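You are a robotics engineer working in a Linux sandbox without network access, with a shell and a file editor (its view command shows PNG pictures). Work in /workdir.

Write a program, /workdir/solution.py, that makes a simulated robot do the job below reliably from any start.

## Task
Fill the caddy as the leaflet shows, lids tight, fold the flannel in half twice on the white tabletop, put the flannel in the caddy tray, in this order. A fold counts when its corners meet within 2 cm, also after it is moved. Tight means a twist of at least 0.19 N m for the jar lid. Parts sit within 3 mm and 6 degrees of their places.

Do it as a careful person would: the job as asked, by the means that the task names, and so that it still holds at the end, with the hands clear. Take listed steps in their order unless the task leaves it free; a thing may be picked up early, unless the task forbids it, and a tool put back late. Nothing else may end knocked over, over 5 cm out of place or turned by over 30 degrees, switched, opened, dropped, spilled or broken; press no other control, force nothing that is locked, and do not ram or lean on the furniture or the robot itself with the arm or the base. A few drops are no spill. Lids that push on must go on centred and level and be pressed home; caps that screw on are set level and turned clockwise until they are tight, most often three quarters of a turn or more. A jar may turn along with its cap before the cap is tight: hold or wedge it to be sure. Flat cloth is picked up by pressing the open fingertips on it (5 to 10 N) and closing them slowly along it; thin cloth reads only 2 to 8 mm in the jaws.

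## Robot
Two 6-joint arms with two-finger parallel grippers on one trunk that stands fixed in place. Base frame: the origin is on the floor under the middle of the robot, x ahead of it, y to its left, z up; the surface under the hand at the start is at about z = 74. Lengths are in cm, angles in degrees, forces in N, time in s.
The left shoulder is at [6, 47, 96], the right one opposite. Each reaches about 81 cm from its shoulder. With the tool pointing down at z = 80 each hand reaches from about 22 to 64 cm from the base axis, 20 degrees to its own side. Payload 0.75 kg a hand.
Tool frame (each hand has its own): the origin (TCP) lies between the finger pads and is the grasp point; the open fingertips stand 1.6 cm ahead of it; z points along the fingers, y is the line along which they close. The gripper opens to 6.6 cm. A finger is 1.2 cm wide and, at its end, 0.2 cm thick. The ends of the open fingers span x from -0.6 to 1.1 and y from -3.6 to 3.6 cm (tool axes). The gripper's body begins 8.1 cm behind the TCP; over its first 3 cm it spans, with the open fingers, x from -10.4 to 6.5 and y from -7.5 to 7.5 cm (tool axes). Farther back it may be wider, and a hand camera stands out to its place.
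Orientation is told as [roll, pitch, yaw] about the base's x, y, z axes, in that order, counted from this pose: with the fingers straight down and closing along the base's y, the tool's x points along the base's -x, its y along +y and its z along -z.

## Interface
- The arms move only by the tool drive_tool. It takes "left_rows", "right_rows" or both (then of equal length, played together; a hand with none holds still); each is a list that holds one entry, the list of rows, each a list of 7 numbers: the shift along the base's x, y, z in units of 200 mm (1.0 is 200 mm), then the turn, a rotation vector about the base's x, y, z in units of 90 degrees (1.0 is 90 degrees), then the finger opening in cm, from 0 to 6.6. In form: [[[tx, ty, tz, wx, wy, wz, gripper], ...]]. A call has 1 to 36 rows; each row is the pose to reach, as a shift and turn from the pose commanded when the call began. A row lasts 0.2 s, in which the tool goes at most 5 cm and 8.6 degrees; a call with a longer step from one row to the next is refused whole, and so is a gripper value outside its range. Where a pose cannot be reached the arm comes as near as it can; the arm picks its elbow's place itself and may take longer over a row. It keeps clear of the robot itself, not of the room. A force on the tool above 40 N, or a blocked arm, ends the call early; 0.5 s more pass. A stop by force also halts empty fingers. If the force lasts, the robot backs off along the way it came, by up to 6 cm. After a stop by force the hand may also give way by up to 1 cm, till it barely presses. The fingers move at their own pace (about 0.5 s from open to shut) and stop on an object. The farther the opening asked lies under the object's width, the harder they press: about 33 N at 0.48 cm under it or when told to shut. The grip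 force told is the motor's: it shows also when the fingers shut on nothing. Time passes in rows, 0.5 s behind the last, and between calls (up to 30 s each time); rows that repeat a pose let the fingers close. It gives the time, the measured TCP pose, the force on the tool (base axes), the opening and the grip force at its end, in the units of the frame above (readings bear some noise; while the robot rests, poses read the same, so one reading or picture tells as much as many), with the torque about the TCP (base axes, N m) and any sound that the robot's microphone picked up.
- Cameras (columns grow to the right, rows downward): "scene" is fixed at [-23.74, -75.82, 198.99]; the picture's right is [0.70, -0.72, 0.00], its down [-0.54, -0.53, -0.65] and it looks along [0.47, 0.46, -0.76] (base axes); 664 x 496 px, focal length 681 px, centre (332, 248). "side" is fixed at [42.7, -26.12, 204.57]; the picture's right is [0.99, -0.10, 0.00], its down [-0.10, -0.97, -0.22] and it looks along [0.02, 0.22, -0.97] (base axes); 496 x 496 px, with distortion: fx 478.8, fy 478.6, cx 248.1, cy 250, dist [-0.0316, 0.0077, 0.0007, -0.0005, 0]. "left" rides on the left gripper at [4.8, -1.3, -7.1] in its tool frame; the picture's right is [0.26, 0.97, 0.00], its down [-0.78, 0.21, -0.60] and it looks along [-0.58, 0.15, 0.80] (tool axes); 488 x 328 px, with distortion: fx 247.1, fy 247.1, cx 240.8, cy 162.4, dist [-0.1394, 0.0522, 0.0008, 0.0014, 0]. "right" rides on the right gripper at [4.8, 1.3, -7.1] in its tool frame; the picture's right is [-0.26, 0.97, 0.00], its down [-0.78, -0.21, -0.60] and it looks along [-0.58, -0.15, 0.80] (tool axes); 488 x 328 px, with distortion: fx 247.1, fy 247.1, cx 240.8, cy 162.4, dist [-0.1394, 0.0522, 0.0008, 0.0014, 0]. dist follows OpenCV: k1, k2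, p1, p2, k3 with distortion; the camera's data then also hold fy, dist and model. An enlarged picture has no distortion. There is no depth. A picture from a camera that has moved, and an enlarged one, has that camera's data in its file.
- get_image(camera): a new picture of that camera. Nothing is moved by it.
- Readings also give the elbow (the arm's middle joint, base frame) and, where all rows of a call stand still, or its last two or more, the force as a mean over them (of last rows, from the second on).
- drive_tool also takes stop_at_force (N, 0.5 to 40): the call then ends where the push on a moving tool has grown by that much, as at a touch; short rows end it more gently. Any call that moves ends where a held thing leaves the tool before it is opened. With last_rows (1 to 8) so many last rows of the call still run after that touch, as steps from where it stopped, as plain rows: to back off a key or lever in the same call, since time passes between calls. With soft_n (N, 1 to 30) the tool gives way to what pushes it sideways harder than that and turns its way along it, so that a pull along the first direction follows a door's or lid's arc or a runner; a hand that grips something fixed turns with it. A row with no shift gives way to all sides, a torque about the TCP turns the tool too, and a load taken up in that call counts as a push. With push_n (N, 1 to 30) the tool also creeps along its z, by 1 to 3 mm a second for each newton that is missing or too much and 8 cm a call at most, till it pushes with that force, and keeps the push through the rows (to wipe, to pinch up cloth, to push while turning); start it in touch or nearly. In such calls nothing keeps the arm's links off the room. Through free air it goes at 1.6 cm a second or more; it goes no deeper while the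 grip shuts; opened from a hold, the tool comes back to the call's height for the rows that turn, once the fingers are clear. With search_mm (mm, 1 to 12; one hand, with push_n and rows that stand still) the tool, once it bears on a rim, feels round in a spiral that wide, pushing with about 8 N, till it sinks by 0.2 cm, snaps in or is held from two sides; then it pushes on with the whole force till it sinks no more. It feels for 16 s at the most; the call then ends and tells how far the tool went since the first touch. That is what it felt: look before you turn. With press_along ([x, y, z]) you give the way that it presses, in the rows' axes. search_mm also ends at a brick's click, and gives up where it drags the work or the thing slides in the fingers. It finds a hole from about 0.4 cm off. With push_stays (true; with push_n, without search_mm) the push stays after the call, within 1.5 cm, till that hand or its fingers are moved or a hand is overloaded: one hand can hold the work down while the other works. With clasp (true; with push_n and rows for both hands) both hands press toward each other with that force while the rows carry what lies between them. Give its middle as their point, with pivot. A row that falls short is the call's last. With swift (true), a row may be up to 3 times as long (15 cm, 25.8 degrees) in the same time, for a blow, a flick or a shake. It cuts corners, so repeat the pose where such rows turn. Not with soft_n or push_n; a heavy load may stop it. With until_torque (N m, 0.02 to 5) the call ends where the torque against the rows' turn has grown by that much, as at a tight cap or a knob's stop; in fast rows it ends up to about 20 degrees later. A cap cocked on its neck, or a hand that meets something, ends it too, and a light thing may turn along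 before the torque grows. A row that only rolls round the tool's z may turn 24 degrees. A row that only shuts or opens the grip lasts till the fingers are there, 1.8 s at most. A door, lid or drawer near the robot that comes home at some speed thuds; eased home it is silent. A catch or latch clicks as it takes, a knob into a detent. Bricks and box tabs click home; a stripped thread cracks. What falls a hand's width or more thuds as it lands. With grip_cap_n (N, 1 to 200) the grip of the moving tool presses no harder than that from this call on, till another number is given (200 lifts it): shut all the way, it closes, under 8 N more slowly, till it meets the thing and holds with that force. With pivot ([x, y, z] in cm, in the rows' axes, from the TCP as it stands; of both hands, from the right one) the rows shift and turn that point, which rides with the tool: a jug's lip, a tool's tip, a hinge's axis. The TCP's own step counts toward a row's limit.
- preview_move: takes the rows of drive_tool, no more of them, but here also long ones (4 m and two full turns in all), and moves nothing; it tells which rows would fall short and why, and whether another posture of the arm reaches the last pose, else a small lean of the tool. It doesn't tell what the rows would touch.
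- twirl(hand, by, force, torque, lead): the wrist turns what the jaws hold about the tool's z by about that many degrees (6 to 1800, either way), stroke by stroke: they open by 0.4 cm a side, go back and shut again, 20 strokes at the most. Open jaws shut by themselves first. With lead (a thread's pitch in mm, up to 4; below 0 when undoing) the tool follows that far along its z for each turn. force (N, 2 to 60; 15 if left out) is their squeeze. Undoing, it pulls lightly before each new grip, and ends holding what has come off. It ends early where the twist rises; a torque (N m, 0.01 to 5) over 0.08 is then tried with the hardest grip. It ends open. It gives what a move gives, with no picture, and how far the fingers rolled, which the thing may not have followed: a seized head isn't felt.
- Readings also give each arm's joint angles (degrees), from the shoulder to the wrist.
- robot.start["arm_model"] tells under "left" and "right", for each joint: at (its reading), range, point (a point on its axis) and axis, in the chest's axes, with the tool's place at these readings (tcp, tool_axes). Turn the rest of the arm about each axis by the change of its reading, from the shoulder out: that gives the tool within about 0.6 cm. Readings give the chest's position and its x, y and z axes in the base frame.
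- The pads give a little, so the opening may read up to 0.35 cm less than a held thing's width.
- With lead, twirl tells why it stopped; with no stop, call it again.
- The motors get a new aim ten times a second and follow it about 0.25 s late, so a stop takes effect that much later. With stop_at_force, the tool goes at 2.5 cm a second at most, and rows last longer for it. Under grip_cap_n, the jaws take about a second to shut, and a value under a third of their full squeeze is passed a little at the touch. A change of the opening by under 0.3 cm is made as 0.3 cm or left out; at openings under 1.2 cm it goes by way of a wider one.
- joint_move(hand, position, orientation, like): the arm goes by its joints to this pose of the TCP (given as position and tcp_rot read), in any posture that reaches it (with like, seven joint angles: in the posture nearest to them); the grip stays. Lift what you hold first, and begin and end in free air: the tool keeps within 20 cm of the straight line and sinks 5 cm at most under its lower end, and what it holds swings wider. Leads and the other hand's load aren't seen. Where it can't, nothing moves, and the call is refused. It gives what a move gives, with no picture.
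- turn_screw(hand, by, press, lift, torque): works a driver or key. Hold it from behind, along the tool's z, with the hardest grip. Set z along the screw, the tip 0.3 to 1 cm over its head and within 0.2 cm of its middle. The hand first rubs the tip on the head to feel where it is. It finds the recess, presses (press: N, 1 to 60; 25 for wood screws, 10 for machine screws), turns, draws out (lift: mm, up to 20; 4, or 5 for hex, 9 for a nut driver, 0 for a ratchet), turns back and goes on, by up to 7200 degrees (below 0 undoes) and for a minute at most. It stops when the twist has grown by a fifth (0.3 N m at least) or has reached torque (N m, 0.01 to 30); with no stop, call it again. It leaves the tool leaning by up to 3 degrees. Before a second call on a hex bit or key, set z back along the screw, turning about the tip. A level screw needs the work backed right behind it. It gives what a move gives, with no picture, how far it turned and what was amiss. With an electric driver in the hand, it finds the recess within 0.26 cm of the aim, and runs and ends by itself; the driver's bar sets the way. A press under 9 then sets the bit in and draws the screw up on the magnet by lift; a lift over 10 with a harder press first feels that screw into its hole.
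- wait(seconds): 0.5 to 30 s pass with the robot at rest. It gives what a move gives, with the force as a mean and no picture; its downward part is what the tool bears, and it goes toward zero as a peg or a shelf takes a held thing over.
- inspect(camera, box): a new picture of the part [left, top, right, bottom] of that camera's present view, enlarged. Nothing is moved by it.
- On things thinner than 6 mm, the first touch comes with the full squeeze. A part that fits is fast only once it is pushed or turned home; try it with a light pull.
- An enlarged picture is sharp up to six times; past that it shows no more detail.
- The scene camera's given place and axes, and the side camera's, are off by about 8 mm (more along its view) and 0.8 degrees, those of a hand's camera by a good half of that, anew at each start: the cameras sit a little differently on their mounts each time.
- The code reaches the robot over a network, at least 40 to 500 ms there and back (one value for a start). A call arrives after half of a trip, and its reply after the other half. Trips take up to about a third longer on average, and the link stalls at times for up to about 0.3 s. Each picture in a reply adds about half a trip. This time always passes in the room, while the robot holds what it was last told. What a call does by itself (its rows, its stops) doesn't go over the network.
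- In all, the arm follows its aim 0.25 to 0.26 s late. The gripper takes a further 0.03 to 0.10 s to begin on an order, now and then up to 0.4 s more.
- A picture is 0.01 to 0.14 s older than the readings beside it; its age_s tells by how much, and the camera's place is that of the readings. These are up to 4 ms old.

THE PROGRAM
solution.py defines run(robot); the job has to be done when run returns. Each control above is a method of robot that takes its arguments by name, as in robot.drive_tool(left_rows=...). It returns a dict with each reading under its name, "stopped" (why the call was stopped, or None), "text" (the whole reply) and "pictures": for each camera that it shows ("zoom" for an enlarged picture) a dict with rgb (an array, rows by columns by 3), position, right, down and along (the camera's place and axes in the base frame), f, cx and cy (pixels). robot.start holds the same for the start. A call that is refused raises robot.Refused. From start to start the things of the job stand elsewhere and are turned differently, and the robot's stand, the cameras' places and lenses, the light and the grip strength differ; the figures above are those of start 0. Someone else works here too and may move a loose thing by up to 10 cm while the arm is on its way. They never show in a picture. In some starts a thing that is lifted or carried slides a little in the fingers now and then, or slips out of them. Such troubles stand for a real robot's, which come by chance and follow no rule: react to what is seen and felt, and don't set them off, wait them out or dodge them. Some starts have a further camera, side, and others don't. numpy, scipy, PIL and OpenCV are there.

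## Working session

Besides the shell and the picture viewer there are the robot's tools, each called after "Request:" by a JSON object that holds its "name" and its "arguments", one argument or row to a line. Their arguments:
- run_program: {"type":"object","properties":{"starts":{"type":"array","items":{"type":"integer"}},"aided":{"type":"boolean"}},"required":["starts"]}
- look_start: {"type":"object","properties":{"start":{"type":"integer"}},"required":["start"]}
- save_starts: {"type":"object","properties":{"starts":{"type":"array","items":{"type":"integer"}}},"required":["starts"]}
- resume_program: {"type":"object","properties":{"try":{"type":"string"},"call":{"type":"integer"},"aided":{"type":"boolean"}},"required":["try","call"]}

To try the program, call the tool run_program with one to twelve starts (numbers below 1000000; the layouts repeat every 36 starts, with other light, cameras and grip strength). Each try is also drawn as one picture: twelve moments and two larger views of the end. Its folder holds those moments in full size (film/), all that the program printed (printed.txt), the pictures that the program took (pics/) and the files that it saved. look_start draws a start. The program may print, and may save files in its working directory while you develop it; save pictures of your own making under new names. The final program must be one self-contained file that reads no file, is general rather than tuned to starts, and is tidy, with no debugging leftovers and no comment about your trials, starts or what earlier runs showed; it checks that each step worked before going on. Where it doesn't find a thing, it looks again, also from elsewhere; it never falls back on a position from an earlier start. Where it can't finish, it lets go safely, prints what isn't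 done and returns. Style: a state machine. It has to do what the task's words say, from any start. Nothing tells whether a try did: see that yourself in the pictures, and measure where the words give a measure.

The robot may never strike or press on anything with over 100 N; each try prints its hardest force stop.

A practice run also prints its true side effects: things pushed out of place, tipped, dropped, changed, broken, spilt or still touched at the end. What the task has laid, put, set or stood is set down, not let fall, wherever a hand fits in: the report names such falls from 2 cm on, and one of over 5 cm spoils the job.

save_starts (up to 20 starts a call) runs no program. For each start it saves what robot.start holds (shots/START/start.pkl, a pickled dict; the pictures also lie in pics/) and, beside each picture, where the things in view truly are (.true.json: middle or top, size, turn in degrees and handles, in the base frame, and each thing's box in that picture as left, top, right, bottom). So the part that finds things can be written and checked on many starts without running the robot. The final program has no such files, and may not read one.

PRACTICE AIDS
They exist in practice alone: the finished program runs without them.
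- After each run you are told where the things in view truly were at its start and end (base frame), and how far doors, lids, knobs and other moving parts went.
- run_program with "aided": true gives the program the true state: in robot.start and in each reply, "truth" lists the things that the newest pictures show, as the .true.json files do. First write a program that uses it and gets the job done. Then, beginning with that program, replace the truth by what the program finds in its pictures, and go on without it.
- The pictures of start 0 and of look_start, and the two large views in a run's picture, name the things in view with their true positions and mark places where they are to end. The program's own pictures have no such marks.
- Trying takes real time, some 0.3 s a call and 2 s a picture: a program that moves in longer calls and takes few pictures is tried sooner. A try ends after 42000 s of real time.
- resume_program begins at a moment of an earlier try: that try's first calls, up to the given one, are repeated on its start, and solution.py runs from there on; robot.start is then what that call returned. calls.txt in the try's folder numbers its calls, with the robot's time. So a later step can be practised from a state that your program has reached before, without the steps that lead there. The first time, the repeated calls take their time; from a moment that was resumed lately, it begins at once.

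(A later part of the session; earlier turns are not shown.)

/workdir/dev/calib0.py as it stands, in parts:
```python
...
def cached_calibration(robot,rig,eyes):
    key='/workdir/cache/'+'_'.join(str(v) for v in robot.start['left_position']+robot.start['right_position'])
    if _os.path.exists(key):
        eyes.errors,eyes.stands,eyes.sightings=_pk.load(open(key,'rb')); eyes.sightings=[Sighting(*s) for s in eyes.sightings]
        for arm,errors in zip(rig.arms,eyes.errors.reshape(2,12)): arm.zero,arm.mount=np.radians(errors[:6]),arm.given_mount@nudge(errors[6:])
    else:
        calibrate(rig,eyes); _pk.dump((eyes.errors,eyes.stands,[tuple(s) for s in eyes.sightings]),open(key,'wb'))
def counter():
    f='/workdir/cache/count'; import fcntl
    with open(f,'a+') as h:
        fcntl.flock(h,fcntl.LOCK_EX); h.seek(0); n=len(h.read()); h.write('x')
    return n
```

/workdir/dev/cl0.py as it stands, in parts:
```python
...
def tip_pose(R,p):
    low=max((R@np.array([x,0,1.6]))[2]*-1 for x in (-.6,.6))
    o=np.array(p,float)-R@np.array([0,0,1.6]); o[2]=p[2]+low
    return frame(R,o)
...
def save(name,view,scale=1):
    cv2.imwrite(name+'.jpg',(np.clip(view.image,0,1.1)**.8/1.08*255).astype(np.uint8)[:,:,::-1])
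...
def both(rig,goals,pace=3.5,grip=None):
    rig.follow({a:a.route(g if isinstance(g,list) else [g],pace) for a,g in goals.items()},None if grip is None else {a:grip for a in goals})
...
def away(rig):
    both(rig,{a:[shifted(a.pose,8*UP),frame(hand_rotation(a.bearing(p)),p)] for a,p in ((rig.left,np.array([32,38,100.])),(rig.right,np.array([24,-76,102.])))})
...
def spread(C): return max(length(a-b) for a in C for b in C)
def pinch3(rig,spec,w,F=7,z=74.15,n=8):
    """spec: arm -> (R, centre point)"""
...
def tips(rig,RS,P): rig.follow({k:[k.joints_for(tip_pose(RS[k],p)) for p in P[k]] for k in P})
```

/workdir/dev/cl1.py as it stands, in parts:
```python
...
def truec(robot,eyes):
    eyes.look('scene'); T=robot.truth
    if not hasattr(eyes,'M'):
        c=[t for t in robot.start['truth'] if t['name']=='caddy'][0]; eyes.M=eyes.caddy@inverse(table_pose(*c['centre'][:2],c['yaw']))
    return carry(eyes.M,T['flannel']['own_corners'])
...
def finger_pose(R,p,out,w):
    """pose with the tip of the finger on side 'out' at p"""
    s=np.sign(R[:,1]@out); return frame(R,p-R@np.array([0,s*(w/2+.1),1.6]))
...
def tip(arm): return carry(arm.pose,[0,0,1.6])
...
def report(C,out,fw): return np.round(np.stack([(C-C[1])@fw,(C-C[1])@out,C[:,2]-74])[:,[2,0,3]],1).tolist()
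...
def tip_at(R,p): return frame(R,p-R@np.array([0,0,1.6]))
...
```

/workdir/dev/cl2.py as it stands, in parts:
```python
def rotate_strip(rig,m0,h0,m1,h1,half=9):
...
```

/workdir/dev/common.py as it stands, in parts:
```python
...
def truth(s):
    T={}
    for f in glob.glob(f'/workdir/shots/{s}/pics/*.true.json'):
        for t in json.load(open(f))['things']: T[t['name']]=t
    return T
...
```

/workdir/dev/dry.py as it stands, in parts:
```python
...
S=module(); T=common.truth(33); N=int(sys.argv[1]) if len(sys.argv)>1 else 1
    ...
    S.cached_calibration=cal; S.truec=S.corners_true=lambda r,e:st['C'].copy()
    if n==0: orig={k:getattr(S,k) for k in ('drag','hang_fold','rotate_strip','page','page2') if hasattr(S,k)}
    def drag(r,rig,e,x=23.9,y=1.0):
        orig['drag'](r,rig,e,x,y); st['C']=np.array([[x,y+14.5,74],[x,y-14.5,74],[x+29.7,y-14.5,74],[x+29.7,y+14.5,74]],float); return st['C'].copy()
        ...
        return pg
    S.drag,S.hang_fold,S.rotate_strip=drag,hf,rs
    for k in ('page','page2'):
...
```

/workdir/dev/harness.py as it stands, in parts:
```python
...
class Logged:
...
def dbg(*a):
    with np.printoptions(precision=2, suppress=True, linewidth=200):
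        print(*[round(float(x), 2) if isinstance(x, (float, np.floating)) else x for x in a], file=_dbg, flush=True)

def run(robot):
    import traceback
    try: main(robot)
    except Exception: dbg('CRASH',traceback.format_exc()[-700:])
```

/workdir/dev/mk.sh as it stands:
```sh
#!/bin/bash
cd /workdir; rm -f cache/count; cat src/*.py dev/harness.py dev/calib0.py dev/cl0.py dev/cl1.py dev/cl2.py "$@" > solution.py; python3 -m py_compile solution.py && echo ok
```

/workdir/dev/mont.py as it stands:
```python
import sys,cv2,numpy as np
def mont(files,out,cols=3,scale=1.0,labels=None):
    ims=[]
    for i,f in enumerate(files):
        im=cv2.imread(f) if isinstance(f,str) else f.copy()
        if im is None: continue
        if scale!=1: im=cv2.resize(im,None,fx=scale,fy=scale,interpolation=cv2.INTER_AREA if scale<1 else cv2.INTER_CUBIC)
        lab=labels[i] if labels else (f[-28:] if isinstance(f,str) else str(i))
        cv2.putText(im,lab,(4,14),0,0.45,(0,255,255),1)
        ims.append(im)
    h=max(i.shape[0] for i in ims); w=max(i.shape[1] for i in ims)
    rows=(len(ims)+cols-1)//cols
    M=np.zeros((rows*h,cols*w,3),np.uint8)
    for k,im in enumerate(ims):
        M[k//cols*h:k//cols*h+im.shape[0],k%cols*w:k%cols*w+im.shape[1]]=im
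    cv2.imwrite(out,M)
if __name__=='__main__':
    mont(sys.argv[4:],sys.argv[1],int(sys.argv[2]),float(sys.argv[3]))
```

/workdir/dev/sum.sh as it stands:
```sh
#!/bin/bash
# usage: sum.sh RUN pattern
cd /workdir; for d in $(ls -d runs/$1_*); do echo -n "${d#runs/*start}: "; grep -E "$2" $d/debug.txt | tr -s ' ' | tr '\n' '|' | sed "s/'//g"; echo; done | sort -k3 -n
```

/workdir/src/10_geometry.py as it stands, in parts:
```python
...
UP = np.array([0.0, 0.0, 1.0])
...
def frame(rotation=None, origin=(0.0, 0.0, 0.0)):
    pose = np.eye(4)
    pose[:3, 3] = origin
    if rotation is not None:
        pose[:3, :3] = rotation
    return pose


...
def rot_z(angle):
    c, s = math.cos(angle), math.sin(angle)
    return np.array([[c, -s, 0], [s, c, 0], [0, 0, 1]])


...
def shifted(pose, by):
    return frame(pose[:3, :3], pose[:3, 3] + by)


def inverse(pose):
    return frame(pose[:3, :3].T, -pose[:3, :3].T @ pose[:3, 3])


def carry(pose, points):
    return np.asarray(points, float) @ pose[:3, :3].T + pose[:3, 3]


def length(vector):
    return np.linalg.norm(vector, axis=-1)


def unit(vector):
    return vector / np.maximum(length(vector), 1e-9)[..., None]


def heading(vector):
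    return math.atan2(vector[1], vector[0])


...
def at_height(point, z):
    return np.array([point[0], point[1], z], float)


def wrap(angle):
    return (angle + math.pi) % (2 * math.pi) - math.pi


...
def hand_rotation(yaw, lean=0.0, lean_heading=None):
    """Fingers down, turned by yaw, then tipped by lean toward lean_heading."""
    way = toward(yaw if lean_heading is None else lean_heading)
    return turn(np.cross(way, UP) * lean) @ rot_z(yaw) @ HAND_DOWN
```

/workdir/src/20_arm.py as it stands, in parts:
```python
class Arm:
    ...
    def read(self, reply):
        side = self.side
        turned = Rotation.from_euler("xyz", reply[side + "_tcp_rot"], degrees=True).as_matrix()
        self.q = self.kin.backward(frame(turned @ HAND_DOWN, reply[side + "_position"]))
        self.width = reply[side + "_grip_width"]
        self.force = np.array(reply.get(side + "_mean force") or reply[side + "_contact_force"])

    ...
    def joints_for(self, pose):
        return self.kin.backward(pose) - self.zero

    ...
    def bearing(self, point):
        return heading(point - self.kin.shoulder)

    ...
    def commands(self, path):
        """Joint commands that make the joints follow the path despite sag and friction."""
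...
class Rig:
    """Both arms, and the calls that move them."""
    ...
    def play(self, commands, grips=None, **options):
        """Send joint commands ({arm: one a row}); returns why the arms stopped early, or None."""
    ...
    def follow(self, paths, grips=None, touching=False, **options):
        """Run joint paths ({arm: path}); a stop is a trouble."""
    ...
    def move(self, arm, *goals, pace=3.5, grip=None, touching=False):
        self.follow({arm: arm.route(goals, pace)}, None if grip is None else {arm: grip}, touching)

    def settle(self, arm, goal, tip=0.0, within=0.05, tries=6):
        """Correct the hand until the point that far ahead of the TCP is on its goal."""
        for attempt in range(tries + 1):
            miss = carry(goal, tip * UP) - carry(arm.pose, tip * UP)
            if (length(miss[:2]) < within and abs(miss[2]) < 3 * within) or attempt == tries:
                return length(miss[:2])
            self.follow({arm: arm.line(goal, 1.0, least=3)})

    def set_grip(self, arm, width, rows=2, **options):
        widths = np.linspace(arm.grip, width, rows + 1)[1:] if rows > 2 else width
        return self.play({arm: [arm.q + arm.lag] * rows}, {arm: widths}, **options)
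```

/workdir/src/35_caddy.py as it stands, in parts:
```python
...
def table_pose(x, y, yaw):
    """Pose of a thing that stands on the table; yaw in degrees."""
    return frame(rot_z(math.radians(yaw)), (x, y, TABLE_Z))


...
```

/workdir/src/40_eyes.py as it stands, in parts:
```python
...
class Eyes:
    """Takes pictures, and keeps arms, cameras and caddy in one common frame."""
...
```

View /workdir/view/m.png

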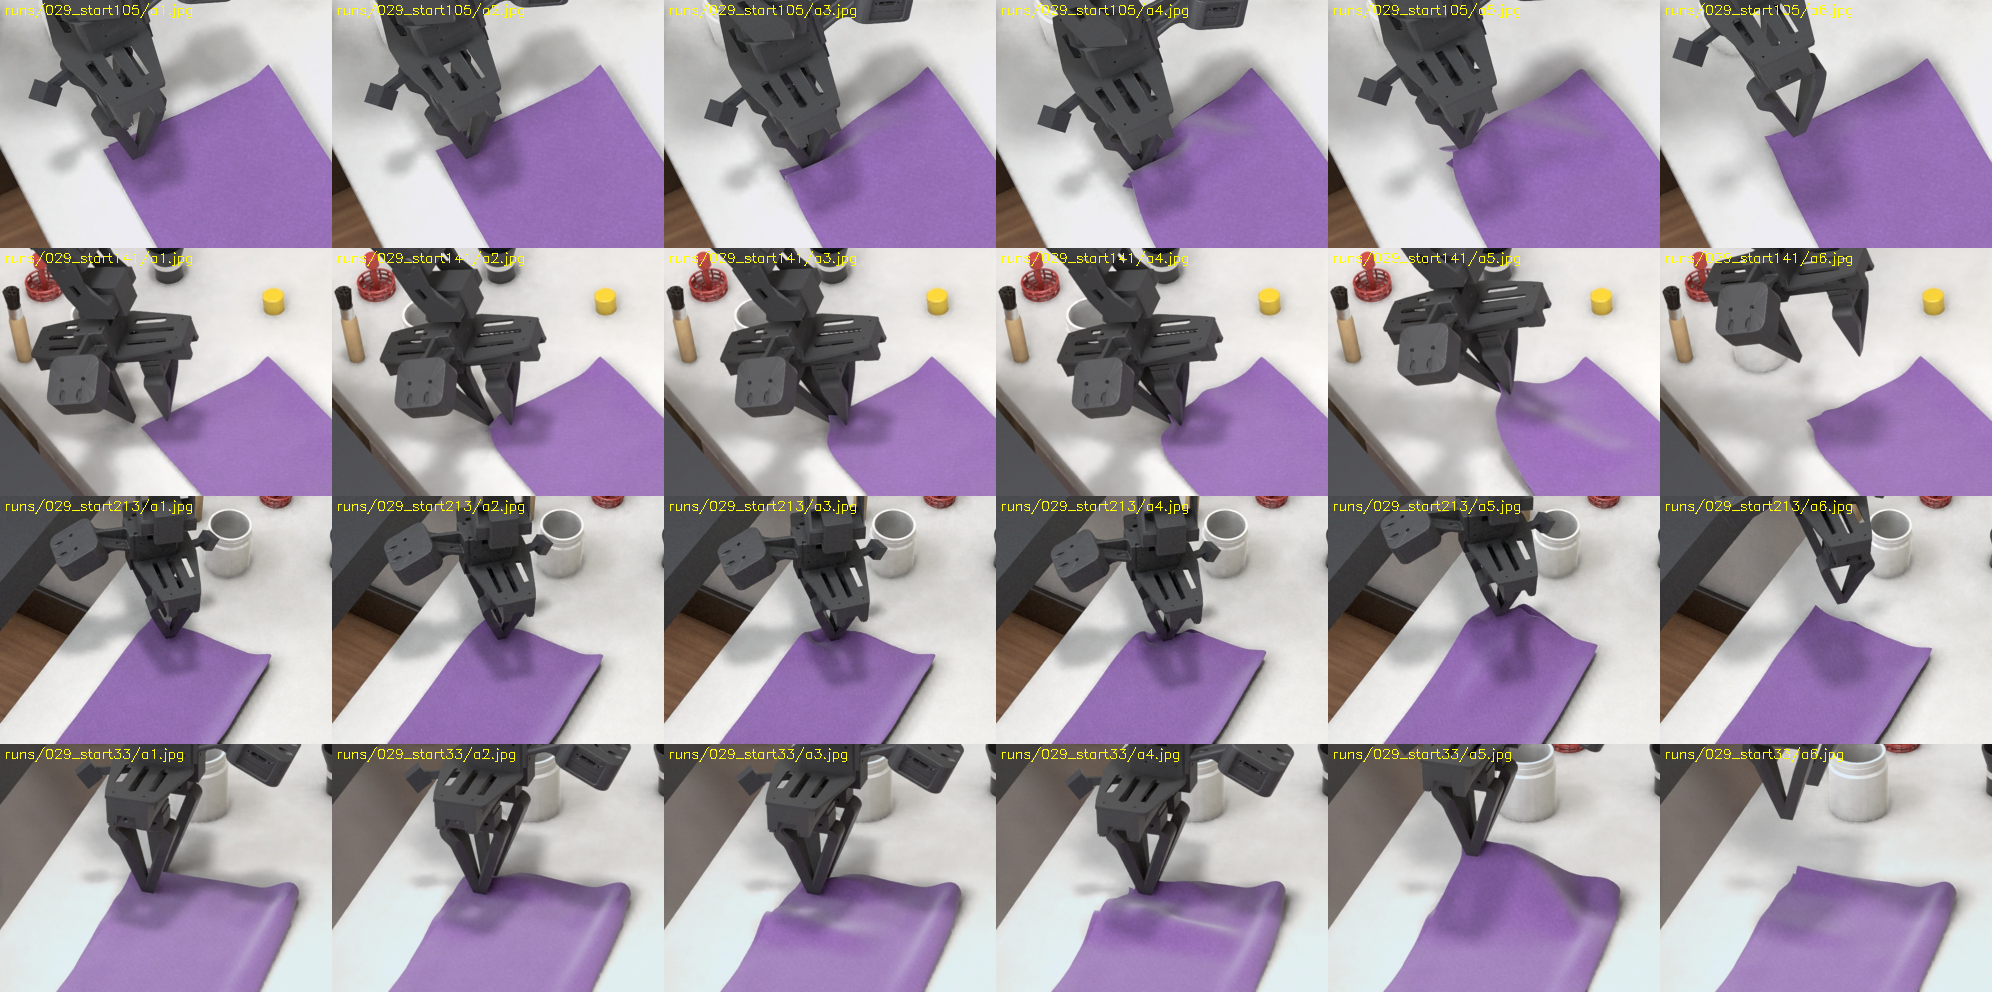

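```bash
cd /workdir
cat >> dev/cl2.py <<'E'
def taut(end,d,run,top,h,n=20,flat=1.5):
    u=np.linspace(0,1,n)[:,None]; P=end-(flat+(run-flat)*(1-u))*d+UP*(h+(top-h)*(1-u))
    return np.vstack([P,end+h*UP-flat*d/2,end+h*UP])
def hang2(rig,e,RS,w,F,end,d,z=74.15,h=.7,RS2=None,look=None,run=22,seq=None):
    L,Rr=rig.left,rig.right; half=length(e[L]-e[Rr])/2
    both(rig,{k:[tip_pose(RS[k],e[k]+10*UP)] for k in e})
    if seq is None: a=pinch3(rig,{k:(RS[k],e[k]) for k in e},w,F,z)
    else:
        a=pinch3(rig,{L:(RS[L],e[L])},w,F,z); rig.move(L,tip_pose(RS[L],a[L]+seq*UP),pace=1)
        if look: look('l')
        a.update(pinch3(rig,{Rr:(RS[Rr],e[Rr])},w,F,z))
    if look: look('a')
    both(rig,{k:tip_pose(RS[k],a[k]+16*UP) for k in e},1.5); RS=RS2 or RS
    if look: look('b')
    P={k:taut(at_height(end+s*half*Y,z),d,run,14,h) for k,s in ((L,1),(Rr,-1))}
    both(rig,{k:tip_pose(RS[k],P[k][0]+2*UP) for k in e},1.5); tips(rig,RS,P)
    rig.play({k:[k.q+k.lag]*4 for k in a},{k:[1,2,3,4] for k in a})
    both(rig,{k:shifted(k.pose,4*UP+d) for k in a},1.5)
def precurl(robot,rig,eyes,arm,c,out,w=4.2,inset=.9):
    lean=math.radians(16); g=c-(inset+w/2)*out; yaw=wrap(heading(out)-math.pi/2); yaw=yaw if abs(wrap(yaw-arm.bearing(g)))<math.pi/2 else wrap(yaw+math.pi)
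    R=hand_rotation(yaw,lean); rig.move(arm,tip_pose(R,g+9*UP)); pinch3(rig,{arm:(R,g)},w,6,74.25)
    rig.move(arm,shifted(arm.pose,.8*UP),pace=1); rig.set_grip(arm,4,4); rig.move(arm,shifted(arm.pose,8*UP))
def folds2(robot,rig,eyes,sl=13.4,sr=2.5,w=4.2,F=7,seq=.5,curl=True):
    L,Rr=rig.left,rig.right
    C=drag(robot,rig,eyes,27); lean=math.radians(14); along=unit(at_height(C[3]+C[0]-C[2]-C[1],0))
    both(rig,{k:shifted(k.pose,6*UP) for k in rig.arms})
    hang2(rig,{L:(C[3]+C[0])/2-3.3*along,Rr:(C[2]+C[1])/2+3.3*along},{L:hand_rotation(heading(-along),lean),Rr:hand_rotation(heading(along),lean)},4.2,7,np.array([31,1,0]),-X,RS2={L:hand_rotation(-math.pi/2,lean),Rr:hand_rotation(math.pi/2,lean)},run=20)
    both(rig,{k:shifted(k.pose,6*UP) for k in rig.arms})
    C=truec(robot,eyes); dbg('GAP1',(C[3]-C[0])[:2],(C[2]-C[1])[:2]); along=unit(at_height(C[3]+C[0]-C[2]-C[1],0))
    rotate_strip(rig,C.mean(0)-7*np.cross(along,UP),heading(along),np.array([39,5,74]),0); away(rig)
    C=truec(robot,eyes); fw=unit(at_height(C[3]+C[0]-C[2]-C[1],0)); lf=np.cross(UP,fw); lean=math.radians(17); m=C.mean(0)
    if curl:
        precurl(robot,rig,eyes,Rr,C[3],unit(fw-lf)); D=truec(robot,eyes); dbg('CURL',(D-C)[[0,3]].round(1).tolist()); away(rig)
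    save('s0',eyes.look('scene',np.array([40,3,74]),18))
    def look(t):
        D=truec(robot,eyes); dbg('MID',t,((D-C)@fw if t!='b' else D[:,2]-74).round(1))
    hang2(rig,{L:m+sl*lf,Rr:m+sr*lf},{L:hand_rotation(heading(lf),lean,heading(-lf)),Rr:hand_rotation(heading(-lf),lean,heading(lf))},w,F,np.array([45,3,0]),X,74.25,.9,look=look,run=21,seq=seq)
    away(rig); C=truec(robot,eyes); save('s1',eyes.look('scene',np.array([38,3,74]),12)); dbg('FOLD2',report(C,Y,X),'SPREAD',spread(C))
def carry4(robot,rig,eyes,tilt=15,deep=3.0,w=5.0,back=25):
    A=rig.right; C=truec(robot,eyes); O=carry(eyes.M,robot.truth['flannel']['corners']); m=at_height(O.mean(0),74); u=unit(at_height(O[length(O-C.mean(0)).argmin()]-m,0))
    e=C.mean(0); e=at_height(e+u*(max(C@u)-e@u),74.0); yaw=wrap(heading(u)-math.pi/2); yaw=yaw if abs(wrap(yaw-A.bearing(e)+.3))<math.pi/2 else wrap(yaw+math.pi)
    R=hand_rotation(yaw,math.radians(tilt),heading(-u)); s0=w-deep
    def P(x,h=0): return finger_pose(R,e+(x-deep)*u+(h+.06)*UP,u,x)
    rig.move(A,P(w,7),P(w,2),grip=w); rig.move(A,P(w,.5),pace=1); rig.settle(A,P(w),1.6)
    ws=np.linspace(w,0,13)[1:]; cs=A.commands([A.joints_for(P(x)) for x in ws])
    if rig.play({A:cs+cs[-1:]*2},{A:ws}): dbg('STOP'); rig.play({A:cs[-1:]*4},{A:0})
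    a=tip(A); D=truec(robot,eyes); held=[(round(float((p-a)@u),1),round(float(p[2]-a[2]),1)) for p in D]; wd=A.width; save('c1',eyes.look('right',carry(A.pose,[0,0,1]),5))
    off=at_height(a-m,0); Rv=hand_rotation(yaw); rig.move(A,tip_at(Rv,a+9*UP-5*u),tip_at(Rv,a+21*UP-7*u),pace=1.5); D=truec(robot,eyes); save('c2',eyes.look('scene',tip(A)-7*UP,13))
    T=robot.truth['caddy']; cad=eyes.M@table_pose(*T['centre'][:2],T['yaw']); tray=carry(cad,[0,4.6,.95])
    rot=rot_z(min((wrap(heading(t)-heading(u)) for t in (cad[:3,1]+cad[:3,0],cad[:3,1]-cad[:3,0])),key=abs)); off=rot@off; v=unit(off); end=tray+off
    R2=hand_rotation(yaw+heading(rot[:,0]),math.radians(back),heading(-v)); P=taut(end,v,19,19,1.2)
    rig.move(A,shifted(A.pose,3*UP),tip_at(rot@Rv,at_height(P[0],tip(A)[2]+3)),pace=2.5); rig.move(A,tip_at(R2,P[0]),pace=1.5); rig.follow({A:[A.joints_for(tip_at(R2,p)) for p in P]}); save('c3',eyes.look('scene',tray,14))
    rig.set_grip(A,2.5,4); rig.move(A,shifted(A.pose,-6*R2[:,2]),pace=1.5); rig.move(A,shifted(A.pose,10*UP),frame(hand_rotation(1.2),(30,5,100)))
    G=truec(robot,eyes); save('c4',eyes.look('scene',tray,14)); T=robot.truth['caddy']; cad=eyes.M@table_pose(*T['centre'][:2],T['yaw'])
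    dbg('CARRY',wd,held,'hangspread',spread(D),'corners',(carry(inverse(cad),G)-[0,4.6,.95]).round(1).tolist(),'SPREAD',spread(G))
E
cat > dev/exp21.py <<'E'
FV=[dict(sl=13.4,sr=2.5,seq=.5),dict(sl=13.4,sr=2.5,seq=2),dict(sl=13.9,sr=3,seq=1.2,w=4.8)]
def main(robot):
    robot=Logged(robot); n=counter(); rig=Rig(robot); eyes=Eyes(rig); cached_calibration(robot,rig,eyes); dbg('VAR',n,*FV[n%3].values())
    folds2(robot,rig,eyes,**FV[n%3]); carry4(robot,rig,eyes,tilt=(12,25)[n%2])
E
python3 - <<'E'
p='/workdir/dev/dry.py'; s=open(p).read()
s=s.replace("'page','page2') if hasattr","'page','page2','hang2') if hasattr")
s=s.replace("    S.drag,S.hang_fold","""    def h2(rig,e,RS,w,F,end,d,*a,**k):
        orig['hang2'](rig,e,RS,w,F,end,d,*a,**k); x=end[0]-13.5*d[0]
        if 'seq' in k:
            c=np.array([x,end[1]-7.4,74]); st['C']=np.array([c]*4); T['flannel']['corners']=[c,c+14.8*d,c+14.8*(d+S.Y),c+14.8*S.Y]
        else: st['C']=np.array([[x,end[1]+s*14.8,74] for s in (1,-1,-1,1)],float)
    S.hang2=h2
    S.drag,S.hang_fold""")
open(p,'w').write(s)
E
dev/mk.sh dev/exp21.py; python3 dev/dry.py 2 | uniq | head -20
```

```text
ok
REACH right [51.4 -0.  84.9] [46. 66. 22. -1. 76.  1.]
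REACH right [51.  -0.5 74.8] [46. 71. 30. -0. 65.  1.]
REACH right [51.  -0.6 74.3] [46. 72. 30. -0. 64.  1.]
REACH right [51.  -0.8 73.7] [46. 72. 30. -0. 64.  1.]
REACH right [51.2 -0.6 75. ] [46. 72. 29. -0. 65.  1.]
REACH right [51.1 -0.6 75.4] [46. 71. 29. -0. 66.  1.]
REACH right [51.  -0.7 86.6] [46. 63. 24. -0. 78.  1.]
REACH right [50.7 -1.  89.1] [46. 62. 22. -0. 82.  1.]
REACH right [50.5 -1.2 91.5] [46. 59. 23. -0. 82.  1.]
REACH right [50.3 -1.5 93.8] [46. 56. 24. -0. 83.  1.]
REACH right [37.9  2.  91.3] [ 57.  59.  21.   0.  99. 102.]
REACH right [37.8  1.7 94.5] [ 57.  56.  22.   0. 100. 102.]
REACH right [37.6  1.4 95.6] [ 57.  55.  22.   0. 101. 102.]
REACH right [37.5  1.  96.6] [ 57.  53.  22.   0. 102. 102.]
REACH right [37.3  0.8 97.4] [ 57.  52.  22.   0. 103. 102.]
REACH right [37.3  0.6 97.8] [ 57.  52.  23.   0. 103. 102.]
REACH right [37.   0.2 99.1] [ 57.  51.  21.   0. 105. 102.]
REACH right [ 36.6  -0.4 102.2] [ 57.  48.  22.   0. 106. 102.]
REACH right [ 35.4 -32.6  78.1] [  26.   13.  144. -175.    3.  -67.]
REACH right [ 35.4 -32.6  78.2] [  26.   13.  144. -177.    3.  -60.]
```

```bash
cd /workdir; python3 - <<'E'
p='/workdir/dev/cl2.py'; s=open(p).read()
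s=s.replace("lean=math.radians(16); g=c-(inset","lean=math.radians(22); g=c-(inset").replace("np.array([39,5,74]),0); away(rig)\n    C=truec(robot,eyes); fw","np.array([39,2.5,74]),0); away(rig)\n    C=truec(robot,eyes); fw")
s=s.replace("Rv=hand_rotation(yaw); rig.move","Rv=hand_rotation(yaw,.2,heading(-u)); rig.move").replace("deep=3.0,w=5.0,back=25","deep=3.0,w=5.0,back=10")
open(p,'w').write(s)
E
dev/mk.sh dev/exp21.py; python3 dev/dry.py 2 | uniq | head -20
```

```text
ok
dry 0 done
dry 1 done
```

Request:
{"name": "run_program", "arguments": {
  "starts": [33,69,105,141,177,213],
  "aided": true
}}

```text
start 33: the program ran to its end; ended at 185 s after 84 calls; force stops 1, the hardest at 43 N; side effects: none; picture: runs/030_start33/film.png
truly, at the start (base frame, cm): caddy middle [46.9, -31.0, 75.5], turned 70.0 degrees; soaking jar middle [32.6, 28.0, 76.8], turned -9.0 degrees; ring sieve middle [32.9, 40.0, 76.3], turned 20.0 degrees; silver wash bottle middle [48.6, 54.4, 78.5], turned 135.0 degrees; eye loupe middle [44.2, 34.2, 76.2], turned -122.0 degrees; ring brush middle [26.3, 32.2, 78.5], turned -59.0 degrees; jar lid middle [54.0, 41.6, 74.7], turned 42.0 degrees; bottle cap middle [50.0, 23.3, 75.0], turned -127.0 degrees; flannel middle [47.0, 6.3, 74.2], its own corners [[30.8, 19.1, 74.1], [33.7, -9.3, 74.3], [63.2, -6.6, 74.1], [60.5, 21.9, 74.1]], 97% lying open; white tabletop top [56.2, 7.5, 74.0], turned -90.0 degrees; caddy tray top [42.6, -29.5, 74.8], turned 70.0 degrees
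truly, at the end (base frame, cm): caddy middle [46.9, -31.3, 75.5], turned 71.0 degrees; soaking jar middle [32.6, 28.0, 76.8], turned -9.0 degrees; ring sieve middle [32.9, 40.0, 76.3], turned 20.0 degrees; silver wash bottle middle [48.6, 54.4, 78.5], turned 135.0 degrees; eye loupe middle [44.2, 34.2, 76.2], turned -122.0 degrees; ring brush middle [26.3, 32.2, 78.5], turned -59.0 degrees; jar lid middle [54.0, 41.6, 74.7], turned 42.0 degrees; bottle cap middle [50.0, 23.3, 75.0], turned -127.0 degrees; flannel middle [36.9, -3.2, 75.1], its own corners [[50.4, -4.7, 74.2], [24.5, -7.0, 74.1], [40.6, -14.2, 74.1], [34.3, -10.5, 75.9]], 33% lying open; white tabletop top [56.2, 7.5, 74.0], turned -90.0 degrees; caddy tray top [42.5, -29.8, 74.8], turned 71.0 degrees

start 69: the program ran to its end; ended at 196 s after 83 calls; force stops 0; side effects: none; picture: runs/030_start69/film.png
truly, at the start (base frame, cm): caddy middle [46.9, -31.1, 75.5], turned 70.0 degrees; soaking jar middle [32.6, 27.9, 76.8], turned -9.0 degrees; ring sieve middle [32.9, 40.0, 76.3], turned 20.0 degrees; silver wash bottle middle [48.6, 54.3, 78.5], turned 135.0 degrees; eye loupe middle [44.2, 34.2, 76.2], turned -122.0 degrees; ring brush middle [26.3, 32.2, 78.5], turned -59.0 degrees; jar lid middle [54.0, 41.6, 74.7], turned 42.0 degrees; bottle cap middle [50.0, 23.3, 75.0], turned -127.0 degrees; flannel middle [47.0, 6.3, 74.2], its own corners [[30.8, 19.1, 74.1], [33.6, -9.3, 74.3], [63.2, -6.6, 74.1], [60.5, 21.9, 74.1]], 97% lying open; white tabletop top [56.2, 7.5, 74.0], turned -90.0 degrees; caddy tray top [42.6, -29.5, 74.8], turned 70.0 degrees
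truly, at the end (base frame, cm): caddy middle [46.9, -31.1, 75.5], turned 70.0 degrees; soaking jar middle [32.6, 27.9, 76.8], turned -9.0 degrees; ring sieve middle [32.9, 40.0, 76.3], turned 20.0 degrees; silver wash bottle middle [48.6, 54.3, 78.5], turned 135.0 degrees; eye loupe middle [44.2, 34.2, 76.2], turned -122.0 degrees; ring brush middle [26.3, 32.2, 78.5], turned -59.0 degrees; jar lid middle [54.0, 41.6, 74.7], turned 42.0 degrees; bottle cap middle [50.0, 23.3, 75.0], turned -127.0 degrees; flannel middle [37.0, -2.6, 75.2], its own corners [[50.2, 0.0, 74.2], [22.4, -8.0, 74.2], [33.7, -7.4, 74.1], [32.1, -6.4, 75.3]], 26% lying open; white tabletop top [56.2, 7.5, 74.0], turned -90.0 degrees; caddy tray top [42.6, -29.5, 74.8], turned 70.0 degrees

start 105: the program ran to its end; ended at 160 s after 62 calls; force stops 0; side effects: none; picture: runs/030_start105/film.png
truly, at the start (base frame, cm): caddy middle [46.9, -31.1, 75.5], turned 70.0 degrees; soaking jar middle [32.6, 27.9, 76.8], turned -9.0 degrees; ring sieve middle [32.9, 40.0, 76.3], turned 20.0 degrees; silver wash bottle middle [48.6, 54.3, 78.5], turned 135.0 degrees; eye loupe middle [44.2, 34.2, 76.2], turned -122.0 degrees; ring brush middle [26.3, 32.2, 78.5], turned -59.0 degrees; jar lid middle [54.0, 41.6, 74.7], turned 42.0 degrees; bottle cap middle [50.0, 23.3, 75.0], turned -127.0 degrees; flannel middle [47.0, 6.3, 74.2], its own corners [[30.8, 19.1, 74.1], [33.6, -9.3, 74.3], [63.2, -6.6, 74.1], [60.5, 21.9, 74.1]], 97% lying open; white tabletop top [56.2, 7.5, 74.0], turned -90.0 degrees; caddy tray top [42.6, -29.5, 74.8], turned 70.0 degrees
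truly, at the end (base frame, cm): caddy middle [46.9, -31.1, 75.5], turned 70.0 degrees; soaking jar middle [32.6, 27.9, 76.8], turned -9.0 degrees; ring sieve middle [32.9, 40.0, 76.3], turned 20.0 degrees; silver wash bottle middle [48.6, 54.3, 78.5], turned 135.0 degrees; eye loupe middle [44.2, 34.2, 76.2], turned -122.0 degrees; ring brush middle [26.3, 32.2, 78.5], turned -59.0 degrees; jar lid middle [54.0, 41.6, 74.7], turned 42.0 degrees; bottle cap middle [50.0, 23.3, 75.0], turned -127.0 degrees; flannel middle [35.2, -2.0, 75.3], its own corners [[43.3, 0.4, 74.1], [21.5, -11.0, 74.2], [33.3, -7.3, 74.1], [30.9, -4.6, 74.7]], 33% lying open; white tabletop top [56.2, 7.5, 74.0], turned -90.0 degrees; caddy tray top [42.6, -29.5, 74.8], turned 70.0 degrees

start 141: the program ran to its end; ended at 207 s after 85 calls; force stops 0; side effects: none; picture: runs/030_start141/film.png
truly, at the start (base frame, cm): caddy middle [46.9, -31.1, 75.5], turned 70.0 degrees; soaking jar middle [32.6, 27.9, 76.8], turned -9.0 degrees; ring sieve middle [32.9, 40.0, 76.3], turned 20.0 degrees; silver wash bottle middle [48.6, 54.3, 78.5], turned 135.0 degrees; eye loupe middle [44.2, 34.2, 76.2], turned -122.0 degrees; ring brush middle [26.3, 32.2, 78.5], turned -59.0 degrees; jar lid middle [54.0, 41.6, 74.7], turned 42.0 degrees; bottle cap middle [50.0, 23.3, 75.0], turned -127.0 degrees; flannel middle [47.0, 6.3, 74.2], its own corners [[30.8, 19.1, 74.1], [33.6, -9.3, 74.3], [63.2, -6.6, 74.1], [60.5, 21.9, 74.1]], 97% lying open; white tabletop top [56.2, 7.5, 74.0], turned -90.0 degrees; caddy tray top [42.6, -29.5, 74.8], turned 70.0 degrees
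truly, at the end (base frame, cm): caddy middle [46.9, -31.1, 75.5], turned 70.0 degrees; soaking jar middle [32.6, 27.9, 76.8], turned -9.0 degrees; ring sieve middle [32.9, 40.0, 76.3], turned 20.0 degrees; silver wash bottle middle [48.6, 54.3, 78.5], turned 135.0 degrees; eye loupe middle [44.2, 34.2, 76.2], turned -122.0 degrees; ring brush middle [26.3, 32.2, 78.5], turned -59.0 degrees; jar lid middle [54.0, 41.6, 74.7], turned 42.0 degrees; bottle cap middle [50.0, 23.3, 75.0], turned -127.0 degrees; flannel middle [37.4, -1.5, 75.1], its own corners [[48.7, -7.8, 74.1], [28.7, -7.6, 74.1], [33.0, -6.9, 74.7], [30.4, -5.1, 74.3]], 28% lying open; white tabletop top [56.2, 7.5, 74.0], turned -90.0 degrees; caddy tray top [42.6, -29.5, 74.8], turned 70.0 degrees

start 177: the program ran to its end; ended at 190 s after 83 calls; force stops 0; side effects: none; picture: runs/030_start177/film.png
truly, at the start (base frame, cm): caddy middle [46.9, -31.1, 75.5], turned 70.0 degrees; soaking jar middle [32.6, 27.9, 76.8], turned -9.0 degrees; ring sieve middle [32.9, 40.0, 76.3], turned 20.0 degrees; silver wash bottle middle [48.6, 54.3, 78.5], turned 135.0 degrees; eye loupe middle [44.2, 34.2, 76.2], turned -122.0 degrees; ring brush middle [26.3, 32.2, 78.5], turned -59.0 degrees; jar lid middle [54.0, 41.6, 74.7], turned 42.0 degrees; bottle cap middle [50.0, 23.3, 75.0], turned -127.0 degrees; flannel middle [47.0, 6.3, 74.2], its own corners [[30.8, 19.1, 74.1], [33.6, -9.3, 74.3], [63.2, -6.6, 74.1], [60.5, 21.9, 74.1]], 97% lying open; white tabletop top [56.2, 7.5, 74.0], turned -90.0 degrees; caddy tray top [42.6, -29.5, 74.8], turned 70.0 degrees
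truly, at the end (base frame, cm): caddy middle [46.6, -31.1, 75.5], turned 70.0 degrees; soaking jar middle [32.6, 27.9, 76.8], turned -9.0 degrees; ring sieve middle [32.9, 40.0, 76.3], turned 20.0 degrees; silver wash bottle middle [48.6, 54.3, 78.5], turned 135.0 degrees; eye loupe middle [44.2, 34.2, 76.2], turned -122.0 degrees; ring brush middle [26.3, 32.2, 78.5], turned -59.0 degrees; jar lid middle [54.0, 41.6, 74.7], turned 42.0 degrees; bottle cap middle [50.0, 23.3, 75.0], turned -127.0 degrees; flannel middle [38.1, 2.9, 74.6], its own corners [[28.4, 5.9, 74.1], [28.4, 2.6, 74.7], [33.1, -5.6, 75.1], [35.0, -4.0, 74.6]], 33% lying open; white tabletop top [56.2, 7.5, 74.0], turned -90.0 degrees; caddy tray top [42.3, -29.5, 74.8], turned 70.0 degrees

start 213: the program ran to its end; ended at 199 s after 83 calls; force stops 0; side effects: none; picture: runs/030_start213/film.png
truly, at the start (base frame, cm): caddy middle [46.9, -31.0, 75.5], turned 70.0 degrees; soaking jar middle [32.6, 28.0, 76.8], turned -9.0 degrees; ring sieve middle [32.9, 40.0, 76.3], turned 20.0 degrees; silver wash bottle middle [48.6, 54.4, 78.5], turned 135.0 degrees; eye loupe middle [44.2, 34.2, 76.2], turned -122.0 degrees; ring brush middle [26.3, 32.2, 78.5], turned -59.0 degrees; jar lid middle [54.0, 41.6, 74.7], turned 42.0 degrees; bottle cap middle [50.0, 23.3, 75.0], turned -127.0 degrees; flannel middle [47.0, 6.3, 74.2], its own corners [[30.8, 19.1, 74.1], [33.7, -9.3, 74.3], [63.2, -6.6, 74.1], [60.5, 21.9, 74.1]], 97% lying open; white tabletop top [56.2, 7.5, 74.0], turned -90.0 degrees; caddy tray top [42.6, -29.5, 74.8], turned 70.0 degrees
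truly, at the end (base frame, cm): caddy middle [46.9, -31.0, 75.5], turned 70.0 degrees; soaking jar middle [32.6, 28.0, 76.8], turned -9.0 degrees; ring sieve middle [32.9, 40.0, 76.3], turned 20.0 degrees; silver wash bottle middle [48.6, 54.4, 78.5], turned 135.0 degrees; eye loupe middle [44.2, 34.2, 76.2], turned -122.0 degrees; ring brush middle [26.3, 32.2, 78.5], turned -59.0 degrees; jar lid middle [54.0, 41.6, 74.7], turned 42.0 degrees; bottle cap middle [50.0, 23.3, 75.0], turned -127.0 degrees; flannel middle [38.3, -2.0, 74.6], its own corners [[32.1, -10.6, 74.1], [35.3, -10.8, 74.1], [37.2, -11.6, 74.1], [35.4, -6.8, 74.1]], 28% lying open; white tabletop top [56.2, 7.5, 74.0], turned -90.0 degrees; caddy tray top [42.6, -29.5, 74.8], turned 70.0 degrees
```

```bash
cd /workdir; dev/sum.sh 030 'VAR|GAP1|CURL|width|MID|FOLD2|CARRY|STOP|Error|Trouble' | sed 's/width \([0-9. ]*\)[^|]*|/w\1|/g;s/, /,/g'; python3 dev/mont.py view/m.png 6 0.42 runs/030_*/s1.jpg runs/030_*/c2.jpg runs/030_*/c4.jpg
```

```text
177: VAR 0 13.4 2.5 0.5|w0.19 0.21 |GAP1 [ 0.6 -0.01] [ 0.4 -0. ]|w0.21 |CURL [[0.3,-0.8,0.0],[-1.8,2.0,-0.1]]|w0.23 |MID l [ 0.3 1. 1. -2. ]|w0.86 |MID a [-0.8 3.1 3.1 -3.1]|MID b [0.1 0.1 4.5 4.8]|FOLD2 [[4.5,0.0,6.5],[-8.4,3.1,-6.7],[0.8,0.1,0.4]] SPREAD 12.41|CARRY 0.0 [(-2.9,0.1),(-0.6,0.6),(3.0,0.7),(0.4,0.4)] hangspread 12.46 corners [[28.5,25.2,-0.9],[25.4,24.0,-0.2],[19.3,16.8,0.1],[21.5,15.6,-0.4]] SPREAD 12.46|
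105: VAR 1 13.4 2.5 2|w|GAP1 [ 0.7 -0.01] [ 0.4 -0.1]|w0.25 |CURL [[0.6,-0.9,0.0],[0.4,-0.4,0.0]]|w0.0 |MID l [0.8 1.9 1.9 0.7]|w0.17 |MID a [ 0.5 2.2 2.8 -2.9]|MID b [0.1 0.1 4.8 2.8]|FOLD2 [[11.8,21.9,9.4],[3.6,11.2,6.3],[0.1,0.1,0.7]] SPREAD 24.6| raise Trouble(stop)|<run_path>.Trouble: stopped in row 36 (right hand): the arm was blocked (arm near the robots body); the commanded pose is now the measured one|
213: VAR 2 13.9 3 1.2 4.8|w0.19 0.19 |GAP1 [ 0.8 -0.01] [0.7 0.09]|w0.29 |CURL [[0.9,-1.1,0.0],[-0.2,0.2,0.0]]|w0.0 |MID l [ 0.9 1.8 1.7 -0.2]|w0.22 |MID a [-1.6 3.3 5.7 -3.6]|MID b [3.1 6.5 8.4 4.6]|FOLD2 [[1.9,-3.4,0.1],[-0.6,0.4,4.3],[0.1,0.1,0.1]] SPREAD 5.39|CARRY 0.0 [(2.6,0.0),(0.8,0.0),(0.7,0.0),(-2.2,0.0)] hangspread 5.2 corners [[14.1,16.3,-0.9],[15.0,13.2,-0.9],[14.9,11.2,-0.9],[18.8,14.5,-0.9]] SPREAD 5.2|
141: VAR 3 13.4 2.5 0.5|w|GAP1 [ 0.7 -0.11] [ 0.5 -0.1]|w0.29 |CURL [[0.1,-1.1,0.0],[0.2,-1.1,0.1]]|w0.0 |MID l [0.4 1.6 1.6 0.6]|w0.2 |MID a [-0.1 3.3 3.4 -2.3]|MID b [0.1 0.1 4.2 2.1]|FOLD2 [[4.3,20.0,1.7],[0.7,-0.4,2.5],[0.7,0.1,0.3]] SPREAD 20.0|CARRY 0.0 [(-15.3,0.1),(3.0,0.1),(-1.3,0.7),(0.4,0.3)] hangspread 20.0 corners [[22.5,1.7,-0.9],[15.9,20.5,-0.9],[18.0,16.7,-0.2],[18.8,19.8,-0.7]] SPREAD 20.0|
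33: VAR 4 13.4 2.5 2|w0.2 0.22 |GAP1 [0.6 0.5] [1.6 0.29]|w0.41 |CURL [[0.8,-0.7,0.0],[-1.1,1.6,0.0]]|w0.0 |MID l [ 0.9 1.8 1.7 -0.9]|w0.9 |MID a [-0.5 4.1 5.3 -2.1]|MID b [0.1 0.1 9.1 4.5]|FOLD2 [[16.1,25.9,9.8],[-7.3,2.1,-3.6],[0.1,0.2,1.9]] SPREAD 26.0|STOP|CARRY 0.0 [(-2.3,-0.4),(-9.1,-0.5),(3.2,-0.5),(-2.4,1.3)] hangspread 26.0 corners [[26.3,0.8,-0.7],[15.7,24.5,-0.9],[14.1,6.9,-0.9],[15.6,14.1,1.0]] SPREAD 26.0|
69: VAR 5 13.9 3 1.2 4.8|w0.21 0.34 |GAP1 [0.5 0.1] [ 0.3 -0. ]|w0.34 |CURL [[0.4,-0.6,0.0],[-1.4,2.0,-0.1]]|w0.0 |MID l [ 0.4 1.1 1.1 -1.3]|w0.21 |MID a [ 0.1 1.8 3.8 -2.4]|MID b [0.1 0.1 4.6 2.8]|FOLD2 [[11.6,28.4,10.3],[0.9,6.0,1.9],[0.1,0.2,1.6]] SPREAD 29.07|CARRY 0.0 [(-5.8,-0.3),(1.4,-0.4),(-3.8,-0.4),(-2.3,0.9)] hangspread 28.93 corners [[30.4,2.9,-0.7],[13.3,26.3,-0.7],[17.8,15.9,-0.9],[18.1,17.8,0.3]] SPREAD 28.93|
```

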